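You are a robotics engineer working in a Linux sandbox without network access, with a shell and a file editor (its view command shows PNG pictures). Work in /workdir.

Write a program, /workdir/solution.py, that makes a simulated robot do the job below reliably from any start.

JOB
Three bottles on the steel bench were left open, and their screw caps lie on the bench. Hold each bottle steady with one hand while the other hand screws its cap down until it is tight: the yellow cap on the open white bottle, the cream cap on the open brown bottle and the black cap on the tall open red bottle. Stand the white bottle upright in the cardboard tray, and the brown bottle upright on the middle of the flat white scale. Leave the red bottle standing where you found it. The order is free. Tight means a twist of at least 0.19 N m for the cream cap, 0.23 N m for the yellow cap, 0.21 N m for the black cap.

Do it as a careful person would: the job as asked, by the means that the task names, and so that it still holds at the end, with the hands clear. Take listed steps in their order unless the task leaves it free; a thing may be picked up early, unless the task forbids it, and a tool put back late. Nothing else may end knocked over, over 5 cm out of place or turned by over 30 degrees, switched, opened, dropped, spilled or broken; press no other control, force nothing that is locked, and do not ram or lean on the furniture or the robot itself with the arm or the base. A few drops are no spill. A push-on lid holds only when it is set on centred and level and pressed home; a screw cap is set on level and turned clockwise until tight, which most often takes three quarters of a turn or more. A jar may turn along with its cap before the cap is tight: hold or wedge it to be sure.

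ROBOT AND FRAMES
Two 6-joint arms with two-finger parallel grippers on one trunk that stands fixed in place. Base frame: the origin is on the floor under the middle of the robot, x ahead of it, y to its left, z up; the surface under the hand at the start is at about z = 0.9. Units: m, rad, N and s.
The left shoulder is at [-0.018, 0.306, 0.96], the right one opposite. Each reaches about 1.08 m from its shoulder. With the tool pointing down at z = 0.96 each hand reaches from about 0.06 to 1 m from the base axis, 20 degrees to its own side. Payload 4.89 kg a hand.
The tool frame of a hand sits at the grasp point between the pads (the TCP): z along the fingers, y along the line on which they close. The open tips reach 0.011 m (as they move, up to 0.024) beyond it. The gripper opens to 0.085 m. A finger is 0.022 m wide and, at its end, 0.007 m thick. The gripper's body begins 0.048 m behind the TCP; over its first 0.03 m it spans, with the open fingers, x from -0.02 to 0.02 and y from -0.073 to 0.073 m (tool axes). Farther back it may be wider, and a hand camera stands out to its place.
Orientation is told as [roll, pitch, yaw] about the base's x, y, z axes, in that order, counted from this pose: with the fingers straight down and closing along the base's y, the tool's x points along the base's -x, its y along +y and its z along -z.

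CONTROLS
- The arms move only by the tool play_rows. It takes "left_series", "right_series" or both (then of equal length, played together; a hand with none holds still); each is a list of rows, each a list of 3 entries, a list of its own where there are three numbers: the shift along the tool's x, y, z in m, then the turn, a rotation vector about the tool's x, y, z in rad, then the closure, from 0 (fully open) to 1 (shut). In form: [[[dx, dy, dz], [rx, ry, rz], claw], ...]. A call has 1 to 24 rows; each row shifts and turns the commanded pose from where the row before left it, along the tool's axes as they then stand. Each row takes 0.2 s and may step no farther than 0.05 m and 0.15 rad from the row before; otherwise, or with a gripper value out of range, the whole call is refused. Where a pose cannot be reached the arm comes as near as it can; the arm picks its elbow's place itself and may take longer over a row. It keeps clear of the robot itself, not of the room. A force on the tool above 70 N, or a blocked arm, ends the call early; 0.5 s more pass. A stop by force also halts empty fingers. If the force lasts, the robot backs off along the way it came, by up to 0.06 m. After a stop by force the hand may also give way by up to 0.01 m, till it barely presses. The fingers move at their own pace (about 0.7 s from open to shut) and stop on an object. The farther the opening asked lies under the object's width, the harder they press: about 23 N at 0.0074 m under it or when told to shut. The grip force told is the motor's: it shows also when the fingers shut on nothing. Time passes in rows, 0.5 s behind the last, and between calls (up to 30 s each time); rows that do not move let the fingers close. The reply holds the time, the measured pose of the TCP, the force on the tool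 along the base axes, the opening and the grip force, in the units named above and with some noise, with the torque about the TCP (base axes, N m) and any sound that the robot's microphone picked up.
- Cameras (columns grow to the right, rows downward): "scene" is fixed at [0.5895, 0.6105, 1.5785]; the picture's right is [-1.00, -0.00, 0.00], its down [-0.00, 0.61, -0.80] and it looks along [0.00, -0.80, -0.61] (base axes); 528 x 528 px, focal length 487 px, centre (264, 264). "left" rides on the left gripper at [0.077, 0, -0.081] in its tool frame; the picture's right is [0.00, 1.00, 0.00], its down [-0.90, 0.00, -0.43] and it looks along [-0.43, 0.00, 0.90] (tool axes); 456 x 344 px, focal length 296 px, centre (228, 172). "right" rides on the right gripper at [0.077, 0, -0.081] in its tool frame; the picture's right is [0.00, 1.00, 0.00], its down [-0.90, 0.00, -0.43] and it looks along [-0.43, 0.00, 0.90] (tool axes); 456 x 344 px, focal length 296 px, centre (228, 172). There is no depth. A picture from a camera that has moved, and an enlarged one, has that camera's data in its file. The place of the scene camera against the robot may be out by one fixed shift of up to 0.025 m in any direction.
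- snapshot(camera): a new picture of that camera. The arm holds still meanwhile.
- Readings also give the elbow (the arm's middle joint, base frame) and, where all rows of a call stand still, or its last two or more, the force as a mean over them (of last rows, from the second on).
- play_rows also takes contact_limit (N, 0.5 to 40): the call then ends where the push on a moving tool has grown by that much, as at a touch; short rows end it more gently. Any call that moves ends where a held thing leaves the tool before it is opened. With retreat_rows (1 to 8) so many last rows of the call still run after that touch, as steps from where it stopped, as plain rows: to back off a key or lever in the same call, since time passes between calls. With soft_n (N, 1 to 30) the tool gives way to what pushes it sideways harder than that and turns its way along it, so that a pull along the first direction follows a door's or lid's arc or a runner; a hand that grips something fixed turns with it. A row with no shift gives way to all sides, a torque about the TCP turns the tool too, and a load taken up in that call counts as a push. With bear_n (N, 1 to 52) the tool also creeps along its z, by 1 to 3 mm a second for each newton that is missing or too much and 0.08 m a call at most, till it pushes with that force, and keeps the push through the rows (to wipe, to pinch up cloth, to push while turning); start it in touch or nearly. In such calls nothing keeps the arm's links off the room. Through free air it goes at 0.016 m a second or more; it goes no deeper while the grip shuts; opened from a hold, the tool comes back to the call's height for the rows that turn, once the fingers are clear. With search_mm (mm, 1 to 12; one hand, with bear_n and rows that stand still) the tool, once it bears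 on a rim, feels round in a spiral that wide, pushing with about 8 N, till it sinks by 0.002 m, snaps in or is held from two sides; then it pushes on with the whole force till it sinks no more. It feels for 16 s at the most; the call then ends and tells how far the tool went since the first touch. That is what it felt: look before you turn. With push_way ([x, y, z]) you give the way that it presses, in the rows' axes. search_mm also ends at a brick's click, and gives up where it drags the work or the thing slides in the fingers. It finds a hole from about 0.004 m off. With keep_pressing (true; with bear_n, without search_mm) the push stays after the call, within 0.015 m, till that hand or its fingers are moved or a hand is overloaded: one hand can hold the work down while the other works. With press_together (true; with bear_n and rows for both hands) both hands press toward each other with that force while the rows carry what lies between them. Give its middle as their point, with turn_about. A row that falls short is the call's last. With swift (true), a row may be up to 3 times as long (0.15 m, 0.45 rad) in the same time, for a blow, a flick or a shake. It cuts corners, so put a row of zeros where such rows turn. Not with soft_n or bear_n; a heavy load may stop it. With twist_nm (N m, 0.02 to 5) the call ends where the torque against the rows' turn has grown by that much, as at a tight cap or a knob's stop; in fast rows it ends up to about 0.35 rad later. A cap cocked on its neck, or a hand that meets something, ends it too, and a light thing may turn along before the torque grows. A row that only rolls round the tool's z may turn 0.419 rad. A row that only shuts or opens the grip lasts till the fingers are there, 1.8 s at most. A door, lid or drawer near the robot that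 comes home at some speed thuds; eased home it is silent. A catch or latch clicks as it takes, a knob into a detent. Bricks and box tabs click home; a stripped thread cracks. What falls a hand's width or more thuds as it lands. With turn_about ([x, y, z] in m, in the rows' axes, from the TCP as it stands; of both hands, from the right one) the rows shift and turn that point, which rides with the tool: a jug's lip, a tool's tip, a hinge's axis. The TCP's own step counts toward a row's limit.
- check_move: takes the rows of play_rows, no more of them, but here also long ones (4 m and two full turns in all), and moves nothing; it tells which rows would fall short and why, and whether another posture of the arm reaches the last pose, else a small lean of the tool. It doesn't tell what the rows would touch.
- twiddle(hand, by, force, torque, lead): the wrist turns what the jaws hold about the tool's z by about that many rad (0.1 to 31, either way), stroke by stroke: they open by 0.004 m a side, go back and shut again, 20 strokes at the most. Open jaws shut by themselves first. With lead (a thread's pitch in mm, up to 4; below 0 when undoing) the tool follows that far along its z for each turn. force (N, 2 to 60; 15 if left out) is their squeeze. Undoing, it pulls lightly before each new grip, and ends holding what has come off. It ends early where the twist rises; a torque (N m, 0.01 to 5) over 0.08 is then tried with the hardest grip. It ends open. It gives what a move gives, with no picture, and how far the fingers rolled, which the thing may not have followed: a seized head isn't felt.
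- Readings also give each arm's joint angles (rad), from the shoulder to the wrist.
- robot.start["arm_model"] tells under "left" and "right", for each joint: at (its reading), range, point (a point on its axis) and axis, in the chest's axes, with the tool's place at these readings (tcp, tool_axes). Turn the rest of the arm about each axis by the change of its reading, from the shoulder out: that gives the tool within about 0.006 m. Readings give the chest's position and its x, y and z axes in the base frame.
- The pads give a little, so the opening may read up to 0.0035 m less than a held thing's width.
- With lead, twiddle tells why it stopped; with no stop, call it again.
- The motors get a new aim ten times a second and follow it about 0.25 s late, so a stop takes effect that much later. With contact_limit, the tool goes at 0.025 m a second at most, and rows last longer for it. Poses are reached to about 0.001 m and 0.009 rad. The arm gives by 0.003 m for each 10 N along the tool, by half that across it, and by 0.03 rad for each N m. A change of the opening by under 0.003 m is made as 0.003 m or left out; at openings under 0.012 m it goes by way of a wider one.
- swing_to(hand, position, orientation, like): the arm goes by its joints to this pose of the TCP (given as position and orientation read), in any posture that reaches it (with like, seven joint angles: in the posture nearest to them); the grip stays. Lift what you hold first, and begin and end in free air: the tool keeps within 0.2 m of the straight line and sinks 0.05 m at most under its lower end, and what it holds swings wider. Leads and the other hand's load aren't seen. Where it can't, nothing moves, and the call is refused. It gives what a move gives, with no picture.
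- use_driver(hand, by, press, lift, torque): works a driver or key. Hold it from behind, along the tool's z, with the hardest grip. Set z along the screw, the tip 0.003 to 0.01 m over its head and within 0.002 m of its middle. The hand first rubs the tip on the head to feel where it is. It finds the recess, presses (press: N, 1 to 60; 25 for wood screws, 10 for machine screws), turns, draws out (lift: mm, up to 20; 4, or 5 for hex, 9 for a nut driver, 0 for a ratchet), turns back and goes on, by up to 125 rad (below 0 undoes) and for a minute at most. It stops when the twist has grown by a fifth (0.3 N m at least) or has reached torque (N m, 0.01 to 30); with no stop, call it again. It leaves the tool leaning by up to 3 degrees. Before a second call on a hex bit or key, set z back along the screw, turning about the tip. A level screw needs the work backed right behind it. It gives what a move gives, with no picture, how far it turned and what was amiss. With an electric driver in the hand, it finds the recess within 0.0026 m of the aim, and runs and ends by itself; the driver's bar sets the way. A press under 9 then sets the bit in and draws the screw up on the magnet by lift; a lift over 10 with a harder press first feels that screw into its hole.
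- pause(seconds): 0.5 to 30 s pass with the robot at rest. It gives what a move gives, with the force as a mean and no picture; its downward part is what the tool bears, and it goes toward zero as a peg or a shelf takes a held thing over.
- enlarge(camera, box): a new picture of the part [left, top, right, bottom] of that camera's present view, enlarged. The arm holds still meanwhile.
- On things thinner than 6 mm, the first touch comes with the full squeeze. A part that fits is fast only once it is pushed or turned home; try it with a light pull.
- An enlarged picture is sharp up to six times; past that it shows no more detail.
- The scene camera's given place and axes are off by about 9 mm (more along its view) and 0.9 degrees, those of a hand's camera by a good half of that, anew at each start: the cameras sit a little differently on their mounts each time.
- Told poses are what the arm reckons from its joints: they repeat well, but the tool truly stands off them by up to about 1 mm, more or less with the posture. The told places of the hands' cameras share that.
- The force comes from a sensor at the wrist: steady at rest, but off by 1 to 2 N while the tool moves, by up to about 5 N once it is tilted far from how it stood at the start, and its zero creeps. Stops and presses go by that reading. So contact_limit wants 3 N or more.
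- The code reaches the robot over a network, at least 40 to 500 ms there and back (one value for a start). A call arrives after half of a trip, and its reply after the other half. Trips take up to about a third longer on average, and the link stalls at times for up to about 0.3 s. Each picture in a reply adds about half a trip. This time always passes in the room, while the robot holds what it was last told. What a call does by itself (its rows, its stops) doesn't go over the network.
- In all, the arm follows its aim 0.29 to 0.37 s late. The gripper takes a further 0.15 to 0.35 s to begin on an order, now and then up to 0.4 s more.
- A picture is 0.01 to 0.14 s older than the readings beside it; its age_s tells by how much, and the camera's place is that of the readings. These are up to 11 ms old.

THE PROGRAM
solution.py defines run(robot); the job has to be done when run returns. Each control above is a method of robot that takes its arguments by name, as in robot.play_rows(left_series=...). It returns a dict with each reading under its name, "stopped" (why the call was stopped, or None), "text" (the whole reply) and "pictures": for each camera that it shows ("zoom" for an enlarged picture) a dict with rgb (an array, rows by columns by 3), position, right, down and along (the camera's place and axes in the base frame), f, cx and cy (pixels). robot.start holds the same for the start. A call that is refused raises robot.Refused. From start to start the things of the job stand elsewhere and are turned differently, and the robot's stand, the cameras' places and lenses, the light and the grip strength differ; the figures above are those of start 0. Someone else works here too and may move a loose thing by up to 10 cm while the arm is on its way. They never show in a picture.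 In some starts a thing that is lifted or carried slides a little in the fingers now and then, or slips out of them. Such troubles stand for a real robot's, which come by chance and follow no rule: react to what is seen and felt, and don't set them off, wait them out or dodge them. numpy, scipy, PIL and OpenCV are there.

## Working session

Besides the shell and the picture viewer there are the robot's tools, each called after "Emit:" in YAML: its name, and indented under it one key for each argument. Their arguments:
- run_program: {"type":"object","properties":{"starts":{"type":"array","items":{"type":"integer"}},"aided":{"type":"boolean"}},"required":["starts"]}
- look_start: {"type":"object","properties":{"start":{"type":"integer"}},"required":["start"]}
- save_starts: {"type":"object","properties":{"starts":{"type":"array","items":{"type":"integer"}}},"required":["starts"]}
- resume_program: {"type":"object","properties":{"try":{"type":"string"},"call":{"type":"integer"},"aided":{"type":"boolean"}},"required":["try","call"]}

Start 0 reads:
time_s: 0.0
left_position: [0.3865, 0.0338, 1.3138]
left_orientation: [0.0, -0.002, -0.003]
left_ft_force: [0.0, 0.0, 0.0]
left_moment: [0.0, 0.0, 0.0]
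left_gripper_width: 0.0853
left_finger_force: 0.0
left_joint angles: [0.6, 0.082, 0.0, 1.035, 1.119, 1.571, 0.599]
left_elbow: [0.085, 0.394, 1.3843]
right_position: [0.4531, -0.3301, 1.2763]
right_orientation: [0.0, 0.002, -0.004]
right_ft_force: [0.0, 0.0, 0.0]
right_moment: [0.0, 0.0, 0.0]
right_gripper_width: 0.0853
right_finger_force: 0.1
right_joint angles: [-0.113, -0.201, 0.0, 1.4, 1.199, 1.571, -0.112]
right_elbow: [-0.023, -0.403, 1.3761]
chest position: [0.0001, 0.0, 0.96]
chest axes: [[1.0, -0.0002, 0.0], [0.0002, 1.0, 0.0], [0.0, 0.0, 1.0]]
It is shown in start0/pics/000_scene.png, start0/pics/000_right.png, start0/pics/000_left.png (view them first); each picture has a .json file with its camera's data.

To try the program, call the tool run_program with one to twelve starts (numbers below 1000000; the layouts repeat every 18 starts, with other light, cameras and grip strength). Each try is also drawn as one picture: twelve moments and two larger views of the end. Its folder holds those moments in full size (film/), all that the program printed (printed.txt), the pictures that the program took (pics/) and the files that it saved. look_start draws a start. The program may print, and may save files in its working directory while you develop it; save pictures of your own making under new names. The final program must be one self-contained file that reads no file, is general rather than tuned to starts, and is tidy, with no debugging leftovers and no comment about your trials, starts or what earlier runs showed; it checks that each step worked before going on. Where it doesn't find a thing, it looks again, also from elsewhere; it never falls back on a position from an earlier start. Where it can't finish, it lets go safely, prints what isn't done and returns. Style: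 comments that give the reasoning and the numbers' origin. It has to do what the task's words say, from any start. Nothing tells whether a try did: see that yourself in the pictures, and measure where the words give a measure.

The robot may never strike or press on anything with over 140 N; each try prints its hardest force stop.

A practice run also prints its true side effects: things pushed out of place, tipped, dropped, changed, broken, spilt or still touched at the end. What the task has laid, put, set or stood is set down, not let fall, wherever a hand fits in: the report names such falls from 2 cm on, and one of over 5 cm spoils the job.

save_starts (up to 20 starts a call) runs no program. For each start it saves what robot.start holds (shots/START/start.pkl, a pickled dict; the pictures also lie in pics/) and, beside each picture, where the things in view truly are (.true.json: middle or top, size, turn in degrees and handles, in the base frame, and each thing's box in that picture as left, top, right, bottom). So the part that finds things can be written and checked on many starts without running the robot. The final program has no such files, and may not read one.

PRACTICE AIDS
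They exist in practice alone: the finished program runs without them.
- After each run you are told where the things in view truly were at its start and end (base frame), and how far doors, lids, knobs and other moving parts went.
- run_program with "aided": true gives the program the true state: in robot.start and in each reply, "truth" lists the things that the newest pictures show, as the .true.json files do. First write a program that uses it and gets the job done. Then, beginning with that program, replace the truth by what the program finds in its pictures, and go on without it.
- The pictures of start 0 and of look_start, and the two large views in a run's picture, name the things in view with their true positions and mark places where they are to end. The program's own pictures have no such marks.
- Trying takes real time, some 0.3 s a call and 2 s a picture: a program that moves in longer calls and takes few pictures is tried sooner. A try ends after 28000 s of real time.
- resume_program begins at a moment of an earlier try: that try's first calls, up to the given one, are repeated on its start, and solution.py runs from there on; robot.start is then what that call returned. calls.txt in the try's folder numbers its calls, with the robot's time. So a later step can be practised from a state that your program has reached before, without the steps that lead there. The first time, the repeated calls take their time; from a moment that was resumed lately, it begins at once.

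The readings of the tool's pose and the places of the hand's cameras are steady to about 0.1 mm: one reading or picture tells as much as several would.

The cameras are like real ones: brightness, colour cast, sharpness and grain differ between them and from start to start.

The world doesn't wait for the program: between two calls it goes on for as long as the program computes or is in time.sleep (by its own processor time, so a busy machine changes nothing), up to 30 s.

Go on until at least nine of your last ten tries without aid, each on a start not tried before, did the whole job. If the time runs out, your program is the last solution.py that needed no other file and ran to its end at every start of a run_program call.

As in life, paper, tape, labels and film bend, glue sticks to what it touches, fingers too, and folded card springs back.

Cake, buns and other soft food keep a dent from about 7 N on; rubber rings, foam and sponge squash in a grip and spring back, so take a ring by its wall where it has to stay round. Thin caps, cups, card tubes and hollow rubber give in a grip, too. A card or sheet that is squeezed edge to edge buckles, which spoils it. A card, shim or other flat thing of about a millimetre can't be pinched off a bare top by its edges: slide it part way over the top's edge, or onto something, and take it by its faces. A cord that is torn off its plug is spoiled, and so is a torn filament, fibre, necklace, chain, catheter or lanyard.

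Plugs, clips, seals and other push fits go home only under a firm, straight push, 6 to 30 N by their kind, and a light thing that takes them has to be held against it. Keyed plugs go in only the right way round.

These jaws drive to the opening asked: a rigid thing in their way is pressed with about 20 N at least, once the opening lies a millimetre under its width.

```bash
cd /workdir; ls -laR . | head -50; cat start0/pics/*.json; nproc; free -g; python3 -c "import numpy, scipy, cv2, PIL; print(numpy.__version__, scipy.__version__, cv2.__version__, PIL.__version__)"; python3 --version
```

```text
.:
total 16
drwxr-xr-x  4 agent agent 4096 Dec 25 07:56 .
drwxr-xr-x 22 root  root  4096 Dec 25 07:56 ..
drwxr-xr-x  2 agent agent 4096 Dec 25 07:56 pics
drwxr-xr-x  3 agent agent 4096 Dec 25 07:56 start0

./pics:
total 8
drwxr-xr-x 2 agent agent 4096 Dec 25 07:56 .
drwxr-xr-x 4 agent agent 4096 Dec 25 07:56 ..

./start0:
total 12
drwxr-xr-x 3 agent agent 4096 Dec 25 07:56 .
drwxr-xr-x 4 agent agent 4096 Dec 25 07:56 ..
drwxr-xr-x 2 agent agent 4096 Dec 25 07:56 pics

./start0/pics:
total 908
drwxr-xr-x 2 agent agent   4096 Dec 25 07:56 .
drwxr-xr-x 3 agent agent   4096 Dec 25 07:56 ..
-rw-r--r-- 1 agent agent    197 Jan  1  1970 000_left.json
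-rw-r--r-- 1 agent agent 247529 Jan  1  1970 000_left.png
-rw-r--r-- 1 agent agent    195 Jan  1  1970 000_right.json
-rw-r--r-- 1 agent agent 204621 Jan  1  1970 000_right.png
-rw-r--r-- 1 agent agent    195 Jan  1  1970 000_scene.json
-rw-r--r-- 1 agent agent 450933 Jan  1  1970 000_scene.png
{"position": [0.3097, 0.0338, 1.3956], "right": [0.0018, 1.0, -0.0011], "down": [0.9018, -0.0012, 0.4322], "along": [0.4322, -0.0017, -0.9018], "f": 296.5, "cx": 228.0, "cy": 172.0, "age_s": 0.043}{"position": [0.3758, -0.3301, 1.3574], "right": [0.0014, 1.0, 0.0002], "down": [0.903, -0.0013, 0.4296], "along": [0.4296, -0.0004, -0.903], "f": 296.5, "cx": 228.0, "cy": 172.0, "age_s": 0.026}{"position": [0.5895, 0.6105, 1.5785], "right": [-1.0, -0.002, 0.0], "down": [-0.0012, 0.6052, -0.7961], "along": [0.0016, -0.7961, -0.6052], "f": 487.4, "cx": 264.0, "cy": 264.0, "age_s": 0.107}2
               total        used        free      shared  buff/cache   available
Mem:               3           0           3           0           0           3
Swap:              0           0           0
2.3.5 1.16.1 4.12.0 12.3.0
Python 3.13.15
```

View /workdir/start0/pics/000_scene.png

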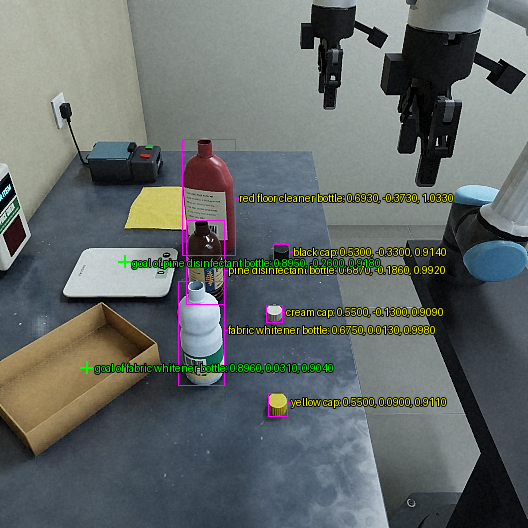

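View /workdir/start0/pics/000_right.png

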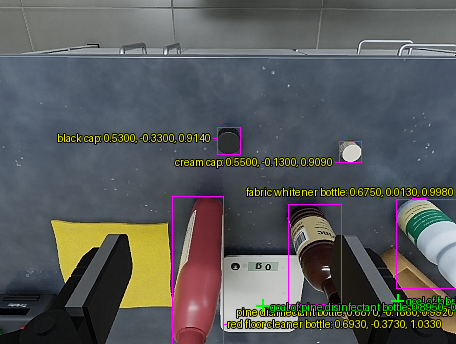

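View /workdir/start0/pics/000_left.png

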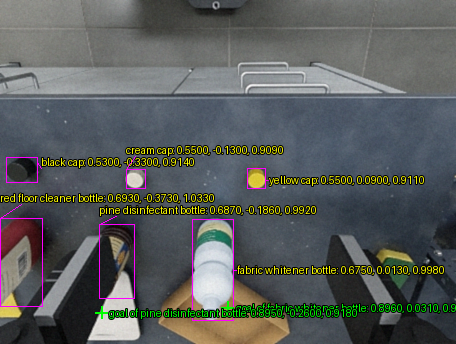

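Emit:
save_starts:
  starts: [0,1,2,3,4,5,6,7,8,9,10,11,12,13,14,15,16,17]

```text
shots/0: start.pkl, pics/000_scene.true.json, pics/000_right.true.json, pics/000_left.true.json
shots/1: start.pkl, pics/000_scene.true.json, pics/000_right.true.json, pics/000_left.true.json
shots/2: start.pkl, pics/000_scene.true.json, pics/000_right.true.json, pics/000_left.true.json
shots/3: start.pkl, pics/000_scene.true.json, pics/000_right.true.json, pics/000_left.true.json
shots/4: start.pkl, pics/000_scene.true.json, pics/000_right.true.json, pics/000_left.true.json
shots/5: start.pkl, pics/000_scene.true.json, pics/000_right.true.json, pics/000_left.true.json
shots/6: start.pkl, pics/000_scene.true.json, pics/000_right.true.json, pics/000_left.true.json
shots/7: start.pkl, pics/000_scene.true.json, pics/000_right.true.json, pics/000_left.true.json
shots/8: start.pkl, pics/000_scene.true.json, pics/000_right.true.json, pics/000_left.true.json
shots/9: start.pkl, pics/000_scene.true.json, pics/000_right.true.json, pics/000_left.true.json
shots/10: start.pkl, pics/000_scene.true.json, pics/000_right.true.json, pics/000_left.true.json
shots/11: start.pkl, pics/000_scene.true.json, pics/000_right.true.json, pics/000_left.true.json
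shots/12: start.pkl, pics/000_scene.true.json, pics/000_right.true.json, pics/000_left.true.json
shots/13: start.pkl, pics/000_scene.true.json, pics/000_right.true.json, pics/000_left.true.json
shots/14: start.pkl, pics/000_scene.true.json, pics/000_right.true.json, pics/000_left.true.json
shots/15: start.pkl, pics/000_scene.true.json, pics/000_right.true.json, pics/000_left.true.json
shots/16: start.pkl, pics/000_scene.true.json, pics/000_right.true.json, pics/000_left.true.json
shots/17: start.pkl, pics/000_scene.true.json, pics/000_right.true.json, pics/000_left.true.json
```

```bash
cd /workdir; ls -R shots/0; cat shots/0/pics/000_scene.true.json; echo; python3 -c "
import pickle, pprint
s=pickle.load(open('shots/0/start.pkl','rb'))
for k,v in s.items():
    if k=='pictures':
        for c,p in v.items(): print(c,{a:(b if a!='rgb' else b.shape) for a,b in p.items()})
    else:
        print(k,':'); pprint.pprint(v,width=200)
"
```

```text
shots/0:
pics
start.pkl

shots/0/pics:
000_left.json
000_left.png
000_left.true.json
000_right.json
000_right.png
000_right.true.json
000_scene.json
000_scene.png
000_scene.true.json
{"time_s": 0.0, "things": [{"name": "fabric whitener bottle", "centre": [0.675, 0.013, 0.998], "size": [0.068, 0.068, 0.197], "yaw": 55.0, "tilt": 0, "foot_top_z": [0.9, 1.097], "box": [178, 281, 224, 385]}, {"name": "pine disinfectant bottle", "centre": [0.687, -0.186, 0.992], "size": [0.068, 0.068, 0.185], "yaw": -127.0, "tilt": 0, "foot_top_z": [0.9, 1.085], "box": [186, 220, 224, 304]}, {"name": "red floor cleaner bottle", "centre": [0.693, -0.373, 1.033], "size": [0.112, 0.058, 0.266], "yaw": -14.0, "tilt": 0, "foot_top_z": [0.9, 1.166], "box": [182, 139, 235, 255]}, {"name": "display tray", "top": [0.896, 0.031, 0.904], "size": [0.159, 0.234], "yaw":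 139.0}, {"name": "kitchen scale pan", "top": [0.895, -0.26, 0.918], "size": [0.146, 0.14], "yaw": -90.0}, {"name": "black cap", "centre": [0.53, -0.33, 0.914], "size": [0.037, 0.037, 0.028], "yaw": -90.0, "tilt": 0, "foot_top_z": [0.9, 0.928], "box": [273, 244, 289, 263]}, {"name": "cream cap", "centre": [0.55, -0.13, 0.909], "size": [0.03, 0.03, 0.019], "yaw": -90.0, "tilt": 0, "foot_top_z": [0.9, 0.919], "box": [266, 305, 282, 322]}, {"name": "yellow cap", "centre": [0.55, 0.09, 0.911], "size": [0.03, 0.03, 0.022], "yaw": -90.0, "tilt": 0, "foot_top_z": [0.9, 0.922], "box": [268, 393, 287, 416]}]}
stopped :
None
text :
('time_s: 0.0\n'
 'left_position: [0.3865, 0.0338, 1.3138]\n'
 'left_orientation: [0.0, -0.002, -0.003]\n'
 'left_ft_force: [0.0, 0.0, 0.0]\n'
 'left_moment: [0.0, 0.0, 0.0]\n'
 'left_gripper_width: 0.0853\n'
 'left_finger_force: 0.0\n'
 'left_joint angles: [0.6, 0.082, 0.0, 1.035, 1.119, 1.571, 0.599]\n'
 'left_elbow: [0.085, 0.394, 1.3843]\n'
 'right_position: [0.4531, -0.3301, 1.2763]\n'
 'right_orientation: [0.0, 0.002, -0.004]\n'
 'right_ft_force: [0.0, 0.0, 0.0]\n'
 'right_moment: [0.0, 0.0, 0.0]\n'
 'right_gripper_width: 0.0853\n'
 'right_finger_force: 0.1\n'
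 'right_joint angles: [-0.113, -0.201, 0.0, 1.4, 1.199, 1.571, -0.112]\n'
 'right_elbow: [-0.023, -0.403, 1.3761]\n'
 'chest position: [0.0001, 0.0, 0.96]\n'
 'chest axes: [[1.0, -0.0002, 0.0], [0.0002, 1.0, 0.0], [0.0, 0.0, 1.0]]')
time_s :
0.0
left_position :
[0.3865, 0.0338, 1.3138]
left_orientation :
[0.0, -0.002, -0.003]
left_ft_force :
[0.0, 0.0, 0.0]
left_moment :
[0.0, 0.0, 0.0]
left_gripper_width :
0.0853
left_finger_force :
0.0
left_joint angles :
[0.6, 0.082, 0.0, 1.035, 1.119, 1.571, 0.599]
left_elbow :
[0.085, 0.394, 1.3843]
right_position :
[0.4531, -0.3301, 1.2763]
right_orientation :
[0.0, 0.002, -0.004]
right_ft_force :
[0.0, 0.0, 0.0]
right_moment :
[0.0, 0.0, 0.0]
right_gripper_width :
0.0853
right_finger_force :
0.1
right_joint angles :
[-0.113, -0.201, 0.0, 1.4, 1.199, 1.571, -0.112]
right_elbow :
[-0.023, -0.403, 1.3761]
chest position :
[0.0001, 0.0, 0.96]
chest axes :
[[1.0, -0.0002, 0.0], [0.0002, 1.0, 0.0], [0.0, 0.0, 1.0]]
scene {'position': array([0.5895, 0.6105, 1.5785]), 'right': array([-1.   , -0.002,  0.   ]), 'down': array([-0.0012,  0.6052, -0.7961]), 'along': array([ 0.0016, -0.7961, -0.6052]), 'f': 487.4, 'cx': 264.0, 'cy': 264.0, 'age_s': 0.107, 'rgb': (528, 528, 3)}
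right {'position': array([ 0.3758, -0.3301,  1.3574]), 'right': array([1.4e-03, 1.0e+00, 2.0e-04]), 'down': array([ 0.903 , -0.0013,  0.4296]), 'along': array([ 4.296e-01, -4.000e-04, -9.030e-01]), 'f': 296.5, 'cx': 228.0, 'cy': 172.0, 'age_s': 0.026, 'rgb': (344, 456, 3)}
left {'position': array([0.3097, 0.0338, 1.3956]), 'right': array([ 0.0018,  1.    , -0.0011]), 'down': array([ 0.9018, -0.0012,  0.4322]), 'along': array([ 0.4322, -0.0017, -0.9018]), 'f': 296.5, 'cx': 228.0, 'cy': 172.0, 'age_s': 0.043, 'rgb': (344, 456, 3)}
arm_model :
{'left': {'at': [0.60092, 0.08238, 0.0, 1.03428, 1.11841, 1.57097, 0.5983],
          'axis': [[0.0, 0.0, -1.0], [0.5654, 0.8248, 0.0], [0.0, 0.0, 0.0], [0.5654, 0.8248, 0.0], [-0.5654, -0.8248, 0.0], [0.8248, -0.5654, 0.0018], [-0.0016, 0.0009, 1.0]],
          'point': [[0.06, 0.42, 0.0], [-0.018, 0.3062, 0.0], [-0.018, 0.3062, 0.0], [0.0849, 0.3945, 0.4236], [0.3754, 0.1953, 0.5955], [0.3036, 0.0905, 0.5955], [0.3863, 0.0339, 0.4957]],
          'range': [[-2.96706, 2.96706], [-1.65806, 1.95477], [0.0, 0.0], [0.03491, 2.86234], [-1.15192, 4.76475], [-2.96706, 2.96706], [-3.05433, 3.05433]],
          'slides': [False, False, False, False, False, False, False],
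          'tcp': [0.3865, 0.0338, 0.3536],
          'tool_axes': [[-1.0, 0.0027, -0.0016], [0.0027, 1.0, -0.0009], [0.0016, -0.0009, -1.0]]},
 'right': {'at': [-0.11397, -0.20054, 0.0, 1.40045, 1.19887, 1.57045, -0.11153],
           'axis': [[0.0, 0.0, 1.0], [0.1138, 0.9935, 0.0], [0.0, 0.0, 0.0], [0.1138, 0.9935, 0.0], [-0.1138, -0.9935, 0.0], [-0.9935, 0.1138, 0.0012], [-0.0011, 0.0005, -1.0]],
           'point': [[0.06, -0.42, 0.0], [0.0757, -0.2829, 0.0], [0.0757, -0.2829, 0.0], [-0.0233, -0.4034, 0.4165], [0.3397, -0.445, 0.5585], [0.3541, -0.3188, 0.5585], [0.4534, -0.3302, 0.4584]],
           'range': [[-2.96706, 2.96706], [-1.65806, 1.95477], [0.0, 0.0], [0.03491, 2.86234], [-1.15192, 4.76475], [-2.96706, 2.96706], [-3.05433, 3.05433]],
           'slides': [False, False, False, False, False, False, False],
           'tcp': [0.4532, -0.3301, 0.3164],
           'tool_axes': [[-1.0, 0.0025, 0.0011], [0.0025, 1.0, 0.0005], [-0.0011, 0.0005, -1.0]]}}
```

```bash
cd /workdir; mkdir -p dev; cat > dev/montage.py <<'E'
import pickle, numpy as np, cv2, sys
for cam in ['scene','left','right']:
  for part in range(2 if cam!='scene' else 3):
    n = 9 if cam!='scene' else 6
    ims=[]
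    for i in range(part*n,part*n+n):
        s=pickle.load(open(f'shots/{i}/start.pkl','rb'))
        im=np.ascontiguousarray(s['pictures'][cam]['rgb']).copy()
        cv2.putText(im,str(i),(5,25),0,0.9,(255,0,255),2)
        ims.append(im)
    rows=[np.hstack(ims[j:j+3]) for j in range(0,n,3)]
    cv2.imwrite(f'dev/m_{cam}{part}.png',np.vstack(rows)[:,:,::-1])
E
python3 dev/montage.py
```

```text
(no output)
```

View /workdir/dev/m_scene0.png

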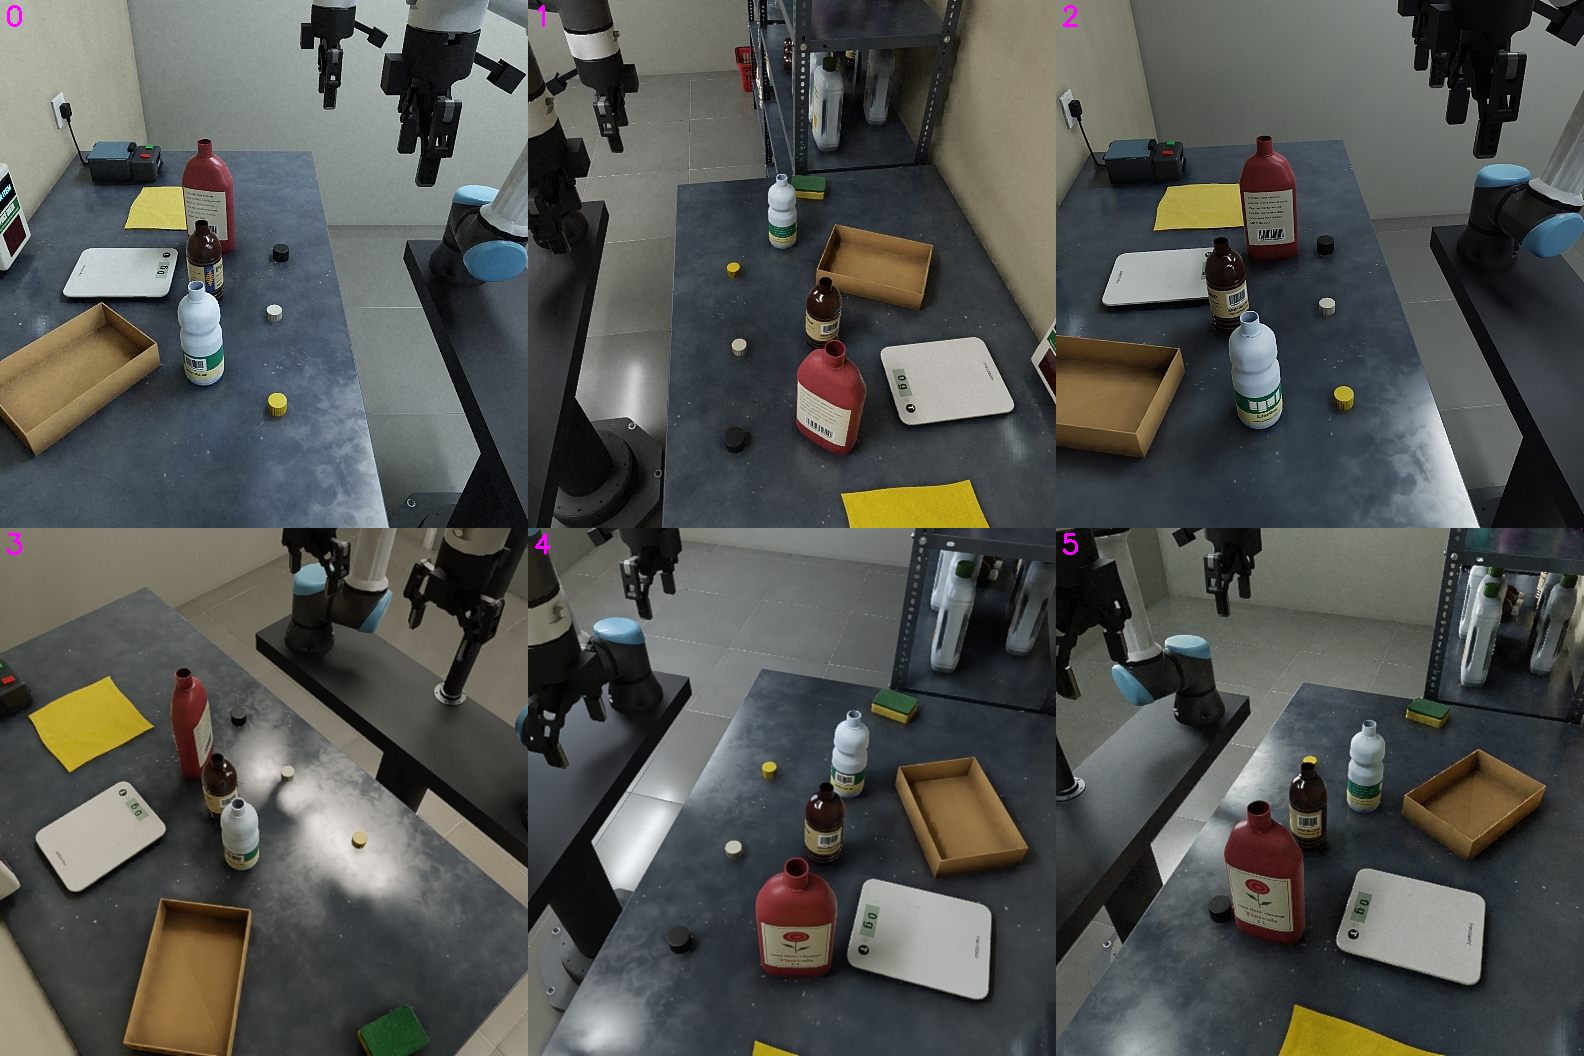

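View /workdir/dev/m_scene1.png

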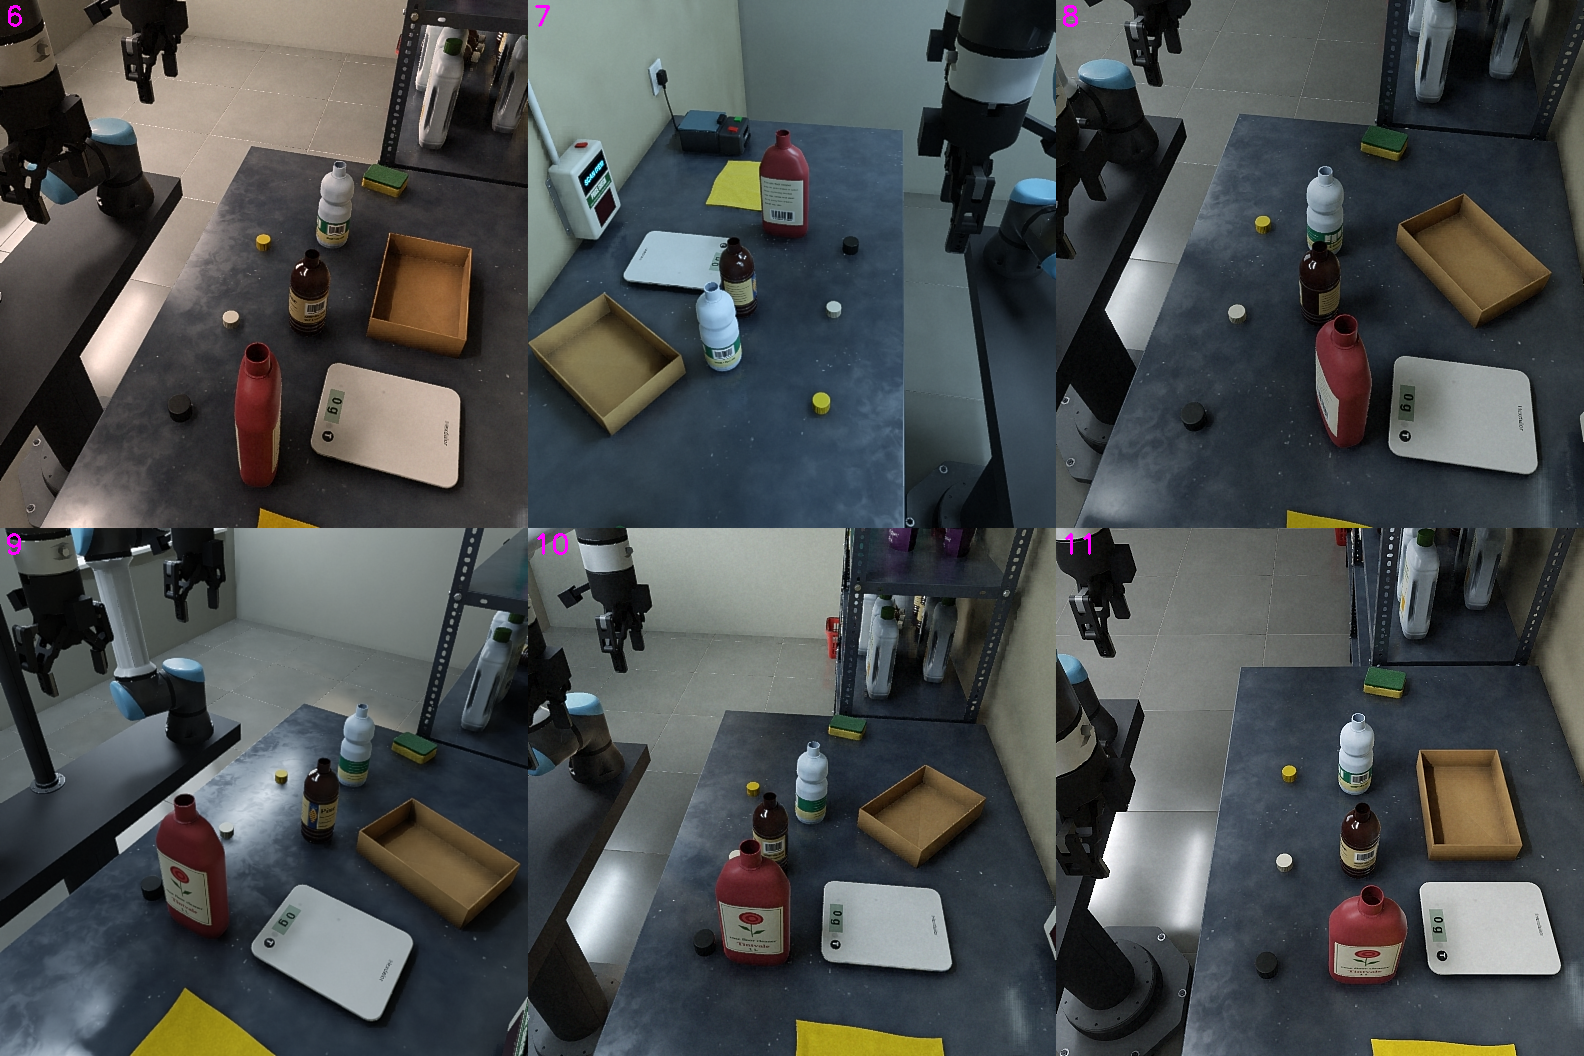

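View /workdir/dev/m_scene2.png

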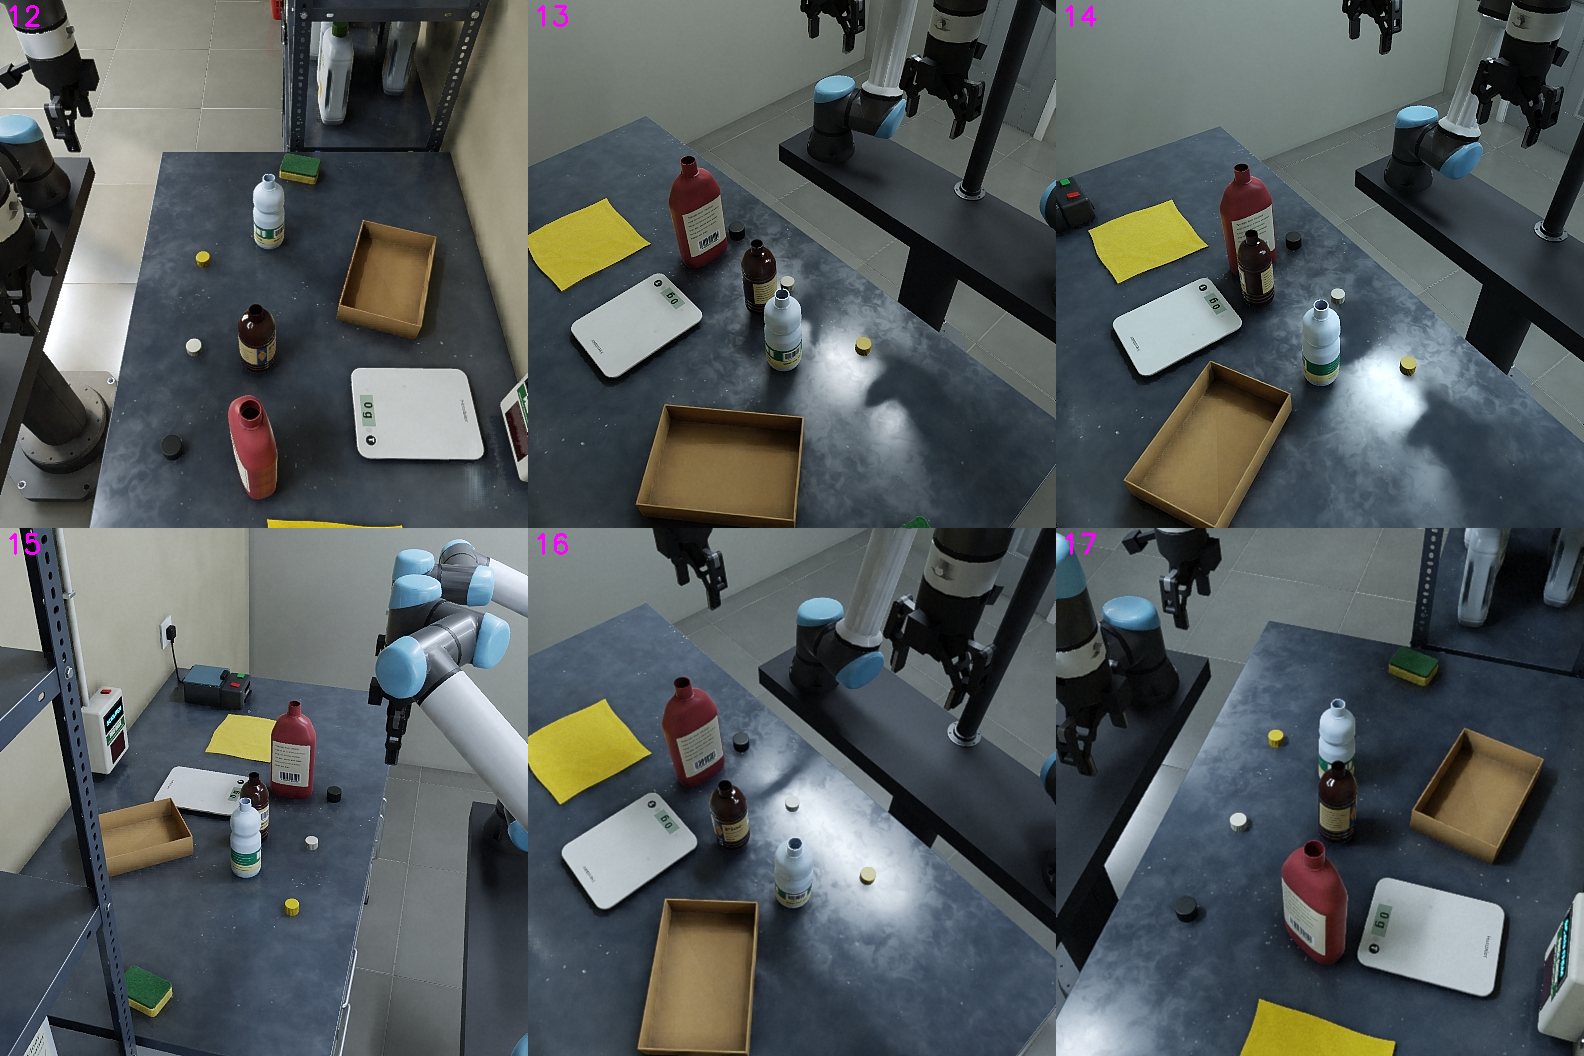

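```bash
cd /workdir; python3 -c "
import json,pickle
for i in range(18):
    t={}
    for c in ['scene','left','right']:
        for th in json.load(open(f'shots/{i}/pics/000_{c}.true.json'))['things']: t[th['name']]=th
    s=pickle.load(open(f'shots/{i}/start.pkl','rb'))
    print(i, 'L',s['left_position'],'R',s['right_position'],'chest',s['chest position'],s['chest axes'][0],'cam',s['pictures']['scene']['position'],s['pictures']['scene']['f'],s['pictures']['left']['f'])
    for n,th in t.items(): print('    ',n[:12].ljust(12),th.get('centre',th.get('top')),th['size'],th['yaw'])
"
```

```text
0 L [0.3865, 0.0338, 1.3138] R [0.4531, -0.3301, 1.2763] chest [0.0001, 0.0, 0.96] [1.0, -0.0002, 0.0] cam [0.5895 0.6105 1.5785] 487.4 296.5
     fabric white [0.675, 0.013, 0.998] [0.068, 0.068, 0.197] 55.0
     pine disinfe [0.687, -0.186, 0.992] [0.068, 0.068, 0.185] -127.0
     red floor cl [0.693, -0.373, 1.033] [0.112, 0.058, 0.266] -14.0
     display tray [0.896, 0.031, 0.904] [0.159, 0.234] 139.0
     kitchen scal [0.895, -0.26, 0.918] [0.146, 0.14] -90.0
     black cap    [0.53, -0.33, 0.914] [0.037, 0.037, 0.028] -90.0
     cream cap    [0.55, -0.13, 0.909] [0.03, 0.03, 0.019] -90.0
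     yellow cap   [0.55, 0.09, 0.911] [0.03, 0.03, 0.022] -90.0
1 L [0.3708, 0.1139, 1.2774] R [0.3422, -0.1836, 1.3161] chest [-0.0, -0.0001, 0.9599] [1.0, -0.0002, 0.0] cam [ 0.5624 -0.71    1.7631] 494.4 296.5
     fabric white [0.679, 0.187, 0.998] [0.068, 0.068, 0.197] 105.0
     pine disinfe [0.722, -0.13, 0.992] [0.068, 0.068, 0.185] -90.0
     red floor cl [0.694, -0.332, 1.033] [0.112, 0.058, 0.266] 140.0
     display tray [0.88, 0.046, 0.904] [0.159, 0.234] -116.0
     kitchen scal [0.96, -0.26, 0.918] [0.146, 0.14] -90.0
     yellow cap   [0.55, 0.09, 0.911] [0.03, 0.03, 0.022] -90.0
2 L [0.3738, 0.1032, 1.3449] R [0.3301, -0.2032, 1.3163] chest [-0.0, -0.0, 0.96] [1.0, -0.0002, 0.0] cam [0.5886 0.6323 1.5792] 524.0 296.5
     fabric white [0.629, 0.095, 0.998] [0.068, 0.068, 0.197] -157.0
     pine disinfe [0.677, -0.11, 0.992] [0.068, 0.068, 0.185] 108.0
     red floor cl [0.596, -0.33, 1.033] [0.112, 0.058, 0.266] 0.0
     display tray [0.889, 0.045, 0.904] [0.159, 0.234] 75.0
     kitchen scal [0.834, -0.26, 0.918] [0.146, 0.14] -90.0
     cream cap    [0.5, -0.13, 0.909] [0.03, 0.03, 0.019] -90.0
     black cap    [0.48, -0.33, 0.914] [0.037, 0.037, 0.028] -90.0
     yellow cap   [0.5, 0.09, 0.911] [0.03, 0.03, 0.022] -90.0
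3 L [0.3631, 0.1378, 1.318] R [0.3623, -0.1386, 1.2766] chest [0.0001, 0.0001, 0.9599] [1.0, -0.0002, 0.0] cam [0.9856 0.4373 1.8494] 507.2 296.5
     fabric white [0.703, 0.061, 0.998] [0.068, 0.068, 0.197] 10.0
     pine disinfe [0.666, -0.048, 0.992] [0.068, 0.068, 0.185] 67.0
     red floor cl [0.627, -0.193, 1.033] [0.112, 0.058, 0.266] 37.0
     display tray [0.917, 0.196, 0.904] [0.159, 0.234] 132.0
     kitchen scal [0.913, -0.16, 0.918] [0.146, 0.14] -90.0
     black cap    [0.48, -0.23, 0.914] [0.037, 0.037, 0.028] -90.0
     cream cap    [0.5, -0.03, 0.909] [0.03, 0.03, 0.019] -90.0
     yellow cap   [0.5, 0.19, 0.911] [0.03, 0.03, 0.022] -90.0
4 L [0.3642, 0.1348, 1.2767] R [0.4232, -0.2131, 1.2768] chest [0.0001, -0.0001, 0.96] [1.0, 0.0, 0.0] cam [ 0.8315 -0.6201  1.7212] 532.3 296.5
     fabric white [0.719, 0.145, 0.998] [0.068, 0.068, 0.197] -110.0
     pine disinfe [0.712, -0.037, 0.992] [0.068, 0.068, 0.185] -77.0
     red floor cl [0.723, -0.257, 1.033] [0.112, 0.058, 0.266] 15.0
     display tray [0.943, 0.11, 0.904] [0.159, 0.234] -154.0
     kitchen scal [0.928, -0.161, 0.918] [0.146, 0.14] -90.0
     black cap    [0.53, -0.28, 0.914] [0.037, 0.037, 0.028] -90.0
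     yellow cap   [0.55, 0.14, 0.911] [0.03, 0.03, 0.022] -90.0
     cream cap    [0.55, -0.08, 0.909] [0.03, 0.03, 0.019] -90.0
5 L [0.3743, 0.1037, 1.2768] R [0.381, -0.2817, 1.3322] chest [0.0001, -0.0001, 0.96] [1.0, 0.0, 0.0] cam [ 0.7853 -0.7016  1.6115] 499.6 296.5
     fabric white [0.643, 0.059, 0.998] [0.068, 0.068, 0.197] 115.0
     pine disinfe [0.569, -0.08, 0.992] [0.068, 0.068, 0.185] -90.0
     red floor cl [0.569, -0.28, 1.033] [0.112, 0.058, 0.266] 0.0
     display tray [0.86, 0.103, 0.904] [0.159, 0.234] 147.0
     kitchen scal [0.807, -0.21, 0.918] [0.146, 0.14] -90.0
     yellow cap   [0.5, 0.14, 0.911] [0.03, 0.03, 0.022] -90.0
     black cap    [0.48, -0.28, 0.914] [0.037, 0.037, 0.028] -90.0
     cream cap    [0.5, -0.08, 0.909] [0.03, 0.03, 0.019] -90.0
6 L [0.3606, 0.1434, 1.3041] R [0.3611, -0.1441, 1.3025] chest [-0.0001, -0.0001, 0.96] [1.0, 0.0, 0.0] cam [ 0.7392 -0.5752  1.6903] 529.3 296.5
     fabric white [0.638, 0.301, 0.998] [0.068, 0.068, 0.197] -85.0
     pine disinfe [0.638, 0.055, 0.992] [0.068, 0.068, 0.185] -71.0
     red floor cl [0.625, -0.212, 1.033] [0.112, 0.058, 0.266] 101.0
     display tray [0.836, 0.174, 0.904] [0.159, 0.234] -2.0
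     kitchen scal [0.825, -0.11, 0.918] [0.146, 0.14] -90.0
     black cap    [0.48, -0.18, 0.914] [0.037, 0.037, 0.028] -90.0
     yellow cap   [0.5, 0.24, 0.911] [0.03, 0.03, 0.022] -90.0
     cream cap    [0.5, 0.02, 0.909] [0.03, 0.03, 0.019] -90.0
7 L [0.3636, 0.1349, 1.333] R [0.3377, -0.1914, 1.3026] chest [0.0001, -0.0, 0.96] [1.0, 0.0, 0.0] cam [0.4728 0.5892 1.6823] 489.2 296.5
     fabric white [0.695, 0.066, 0.998] [0.068, 0.068, 0.197] 98.0
     pine disinfe [0.692, -0.064, 0.992] [0.068, 0.068, 0.185] -64.0
     red floor cl [0.644, -0.329, 1.033] [0.112, 0.058, 0.266] -2.0
     display tray [0.902, 0.117, 0.904] [0.159, 0.234] 59.0
     kitchen scal [0.878, -0.176, 0.918] [0.146, 0.14] -90.0
     black cap    [0.48, -0.28, 0.914] [0.037, 0.037, 0.028] -90.0
     cream cap    [0.5, -0.08, 0.909] [0.03, 0.03, 0.019] -90.0
     yellow cap   [0.5, 0.14, 0.911] [0.03, 0.03, 0.022] -90.0
8 L [0.3821, 0.0687, 1.2769] R [0.3939, -0.2643, 1.2769] chest [-0.0001, 0.0001, 0.96] [1.0, -0.0002, 0.0] cam [ 0.7184 -0.6694  1.7746] 553.0 296.5
     fabric white [0.631, 0.061, 0.998] [0.068, 0.068, 0.197] 51.0
     pine disinfe [0.645, -0.1, 0.992] [0.068, 0.068, 0.185] 156.0
     red floor cl [0.705, -0.289, 1.033] [0.112, 0.058, 0.266] 116.0
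     display tray [0.91, 0.051, 0.904] [0.159, 0.234] -140.0
     kitchen scal [0.912, -0.26, 0.918] [0.146, 0.14] -90.0
     black cap    [0.48, -0.33, 0.914] [0.037, 0.037, 0.028] -90.0
     yellow cap   [0.5, 0.09, 0.911] [0.03, 0.03, 0.022] -90.0
     cream cap    [0.5, -0.13, 0.909] [0.03, 0.03, 0.019] -90.0
9 L [0.3563, 0.1539, 1.298] R [0.36, -0.1432, 1.2775] chest [0.0001, -0.0, 0.9602] [1.0, -0.0002, 0.0] cam [ 0.963  -0.5583  1.5924] 477.3 296.5
     fabric white [0.64, 0.334, 0.998] [0.068, 0.068, 0.197] 150.0
     pine disinfe [0.658, 0.12, 0.992] [0.068, 0.068, 0.185] 38.0
     red floor cl [0.586, -0.18, 1.033] [0.112, 0.058, 0.266] 0.0
     display tray [0.886, 0.159, 0.904] [0.159, 0.234] -109.0
     kitchen scal [0.824, -0.11, 0.918] [0.146, 0.14] -90.0
     black cap    [0.48, -0.18, 0.914] [0.037, 0.037, 0.028] -90.0
     yellow cap   [0.5, 0.24, 0.911] [0.03, 0.03, 0.022] -90.0
     cream cap    [0.5, 0.02, 0.909] [0.03, 0.03, 0.019] -90.0
10 L [0.352, 0.1629, 1.2766] R [0.3582, -0.1477, 1.303] chest [-0.0001, -0.0001, 0.9601] [1.0, 0.0, 0.0] cam [ 0.6968 -0.6218  1.6567] 474.9 296.5
     fabric white [0.692, 0.173, 0.998] [0.068, 0.068, 0.197] 162.0
     pine disinfe [0.622, 0.02, 0.992] [0.068, 0.068, 0.185] -90.0
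     red floor cl [0.622, -0.18, 1.033] [0.112, 0.058, 0.266] 0.0
     display tray [0.94, 0.18, 0.904] [0.159, 0.234] -43.0
     kitchen scal [0.86, -0.11, 0.918] [0.146, 0.14] -90.0
     yellow cap   [0.55, 0.24, 0.911] [0.03, 0.03, 0.022] -90.0
     black cap    [0.53, -0.18, 0.914] [0.037, 0.037, 0.028] -90.0
     cream cap    [0.55, 0.02, 0.909] [0.03, 0.03, 0.019] -90.0
11 L [0.3719, 0.1105, 1.3336] R [0.4254, -0.2095, 1.277] chest [-0.0001, -0.0002, 0.9602] [1.0, -0.0002, 0.0] cam [ 0.6941 -0.554   1.8142] 537.7 296.5
     fabric white [0.74, 0.17, 0.998] [0.068, 0.068, 0.197] -90.0
     pine disinfe [0.74, -0.03, 0.992] [0.068, 0.068, 0.185] -90.0
     red floor cl [0.74, -0.23, 1.033] [0.112, 0.058, 0.266] 0.0
     display tray [0.96, 0.1, 0.904] [0.159, 0.234] 0.0
     kitchen scal [0.978, -0.16, 0.918] [0.146, 0.14] -90.0
     black cap    [0.58, -0.23, 0.914] [0.037, 0.037, 0.028] -90.0
     cream cap    [0.6, -0.03, 0.909] [0.03, 0.03, 0.019] -90.0
12 L [0.3771, 0.0906, 1.2773] R [0.4005, -0.2535, 1.2768] chest [0.0002, 0.0, 0.9602] [1.0, -0.0002, 0.0] cam [ 0.7023 -0.6325  1.8495] 526.0 296.5
     fabric white [0.697, 0.158, 0.998] [0.068, 0.068, 0.197] -54.0
     pine disinfe [0.678, -0.15, 0.992] [0.068, 0.068, 0.185] 50.0
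     red floor cl [0.677, -0.358, 1.033] [0.112, 0.058, 0.266] -71.0
     display tray [0.953, 0.033, 0.904] [0.159, 0.234] 163.0
     kitchen scal [0.985, -0.26, 0.918] [0.146, 0.14] -90.0
     black cap    [0.53, -0.33, 0.914] [0.037, 0.037, 0.028] -90.0
     yellow cap   [0.55, 0.09, 0.911] [0.03, 0.03, 0.022] -90.0
     cream cap    [0.55, -0.13, 0.909] [0.03, 0.03, 0.019] -90.0
13 L [0.3745, 0.1014, 1.2768] R [0.3447, -0.1769, 1.3175] chest [-0.0001, 0.0, 0.9599] [1.0, -0.0002, 0.0] cam [1.0902 0.4979 1.7754] 518.6 296.5
     fabric white [0.727, 0.099, 0.998] [0.068, 0.068, 0.197] 64.0
     pine disinfe [0.674, -0.03, 0.992] [0.068, 0.068, 0.185] -90.0
     red floor cl [0.674, -0.23, 1.033] [0.112, 0.058, 0.266] 0.0
     display tray [0.943, 0.198, 0.904] [0.159, 0.234] 42.0
     kitchen scal [0.912, -0.16, 0.918] [0.146, 0.14] -90.0
     yellow cap   [0.6, 0.19, 0.911] [0.03, 0.03, 0.022] -90.0
     cream cap    [0.6, -0.03, 0.909] [0.03, 0.03, 0.019] -90.0
14 L [0.3827, 0.0665, 1.3082] R [0.3827, -0.28, 1.3404] chest [0.0001, 0.0001, 0.9601] [1.0, 0.0, 0.0] cam [1.0485 0.4832 1.7447] 512.9 296.5
     fabric white [0.739, 0.049, 0.998] [0.068, 0.068, 0.197] -46.0
     pine disinfe [0.735, -0.184, 0.992] [0.068, 0.068, 0.185] -41.0
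     red floor cl [0.692, -0.28, 1.033] [0.112, 0.058, 0.266] 0.0
     display tray [0.972, 0.069, 0.904] [0.159, 0.234] 120.0
     kitchen scal [0.93, -0.21, 0.918] [0.146, 0.14] -90.0
15 L [0.382, 0.0696, 1.3403] R [0.4023, -0.2502, 1.2771] chest [-0.0002, 0.0, 0.96] [1.0, -0.0002, 0.0] cam [0.3394 1.1773 2.0649] 725.3 296.5
     fabric white [0.68, -0.012, 0.998] [0.068, 0.068, 0.197] -76.0
     pine disinfe [0.691, -0.127, 0.992] [0.068, 0.068, 0.185] 142.0
     red floor cl [0.643, -0.33, 1.033] [0.112, 0.058, 0.266] 0.0
     display tray [0.958, -0.023, 0.904] [0.159, 0.234] -53.0
     kitchen scal [0.881, -0.26, 0.918] [0.146, 0.14] -90.0
     black cap    [0.53, -0.33, 0.914] [0.037, 0.037, 0.028] -90.0
     cream cap    [0.55, -0.13, 0.909] [0.03, 0.03, 0.019] -90.0
16 L [0.3773, 0.0918, 1.3348] R [0.4442, -0.342, 1.2767] chest [0.0, -0.0, 0.9602] [1.0, -0.0002, 0.0] cam [0.8422 0.3504 1.8172] 499.7 296.5
     fabric white [0.579, 0.068, 0.998] [0.068, 0.068, 0.197] 44.0
     pine disinfe [0.591, -0.101, 0.992] [0.068, 0.068, 0.185] 138.0
     red floor cl [0.542, -0.28, 1.033] [0.112, 0.058, 0.266] 0.0
     display tray [0.795, 0.088, 0.904] [0.159, 0.234] -43.0
     kitchen scal [0.78, -0.21, 0.918] [0.146, 0.14] -90.0
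     black cap    [0.43, -0.28, 0.914] [0.037, 0.037, 0.028] -90.0
     yellow cap   [0.45, 0.14, 0.911] [0.03, 0.03, 0.022] -90.0Traceback (most recent call last):
  File "<string>", line 9, in <module>
    for n,th in t.items(): print('    ',n[:12].ljust(12),th.get('centre',th.get('top')),th['size'],th['yaw'])
                                                                                        ~~^^^^^^^^
KeyError: 'size'
```

```bash
cd /workdir; python3 -c "
import json,pickle
for i in range(18):
    t={}
    for c in ['scene','left','right']:
        for th in json.load(open(f'shots/{i}/pics/000_{c}.true.json'))['things']:
            if 'size' not in th: print(i,c,th)
            else: t[th['name']]=th
    if i>=16:
      for n,th in t.items(): print(i,'    ',n[:12].ljust(12),th.get('centre',th.get('top')),th['size'],th['yaw'])
"; cat shots/1/pics/000_scene.true.json
```

```text
16 scene {'name': 'kitchen scale tare button', 'centre': [0.676, -0.265, 0.919], 'handles': [[0.676, -0.265, 0.921]], 'moves': 'slides', 'axis': [0.0, 0.0, -1.0], 'now': -0.0, 'shut_open': [0.0, 0.002], 'box': [120, 272, 128, 280]}
16 left {'name': 'kitchen scale tare button', 'centre': [0.676, -0.265, 0.919], 'handles': [[0.676, -0.265, 0.921]], 'moves': 'slides', 'axis': [0.0, 0.0, -1.0], 'now': -0.0, 'shut_open': [0.0, 0.002], 'box': [51, 228, 60, 235]}
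16 right {'name': 'kitchen scale tare button', 'centre': [0.676, -0.265, 0.919], 'handles': [[0.676, -0.265, 0.921]], 'moves': 'slides', 'axis': [0.0, 0.0, -1.0], 'now': -0.0, 'shut_open': [0.0, 0.002]}
16      fabric white [0.579, 0.068, 0.998] [0.068, 0.068, 0.197] 44.0
16      pine disinfe [0.591, -0.101, 0.992] [0.068, 0.068, 0.185] 138.0
16      red floor cl [0.542, -0.28, 1.033] [0.112, 0.058, 0.266] 0.0
16      display tray [0.795, 0.088, 0.904] [0.159, 0.234] -43.0
16      kitchen scal [0.78, -0.21, 0.918] [0.146, 0.14] -90.0
16      black cap    [0.43, -0.28, 0.914] [0.037, 0.037, 0.028] -90.0
16      yellow cap   [0.45, 0.14, 0.911] [0.03, 0.03, 0.022] -90.0
16      cream cap    [0.45, -0.08, 0.909] [0.03, 0.03, 0.019] -90.0
17      fabric white [0.592, 0.187, 0.998] [0.068, 0.068, 0.197] 30.0
17      pine disinfe [0.628, 0.058, 0.992] [0.068, 0.068, 0.185] 105.0
17      red floor cl [0.653, -0.167, 1.033] [0.112, 0.058, 0.266] 150.0
17      display tray [0.866, 0.199, 0.904] [0.159, 0.234] 166.0
17      kitchen scal [0.857, -0.11, 0.918] [0.146, 0.14] -90.0
17      black cap    [0.43, -0.18, 0.914] [0.037, 0.037, 0.028] -90.0
17      yellow cap   [0.45, 0.24, 0.911] [0.03, 0.03, 0.022] -90.0
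17      cream cap    [0.45, 0.02, 0.909] [0.03, 0.03, 0.019] -90.0
{"time_s": 0.0, "things": [{"name": "fabric whitener bottle", "centre": [0.679, 0.187, 0.998], "size": [0.068, 0.068, 0.197], "yaw": 105.0, "tilt": 0, "foot_top_z": [0.9, 1.097], "box": [240, 174, 269, 249]}, {"name": "pine disinfectant bottle", "centre": [0.722, -0.13, 0.992], "size": [0.068, 0.068, 0.185], "yaw": -90.0, "tilt": 0, "foot_top_z": [0.9, 1.085], "box": [277, 277, 314, 350]}, {"name": "red floor cleaner bottle", "centre": [0.694, -0.332, 1.033], "size": [0.112, 0.058, 0.266], "yaw": 140.0, "tilt": 0, "foot_top_z": [0.9, 1.166], "box": [268, 340, 338, 455]}, {"name": "display tray", "top": [0.88, 0.046, 0.904], "size": [0.159, 0.234], "yaw": -116.0}, {"name": "kitchen scale pan", "top": [0.96, -0.26, 0.918], "size": [0.146, 0.14], "yaw": -90.0}, {"name": "yellow cap", "centre": [0.55, 0.09, 0.911], "size": [0.03, 0.03, 0.022], "yaw": -90.0, "tilt": 0, "foot_top_z": [0.9, 0.922], "box": [199, 263, 213, 278]}]}
```

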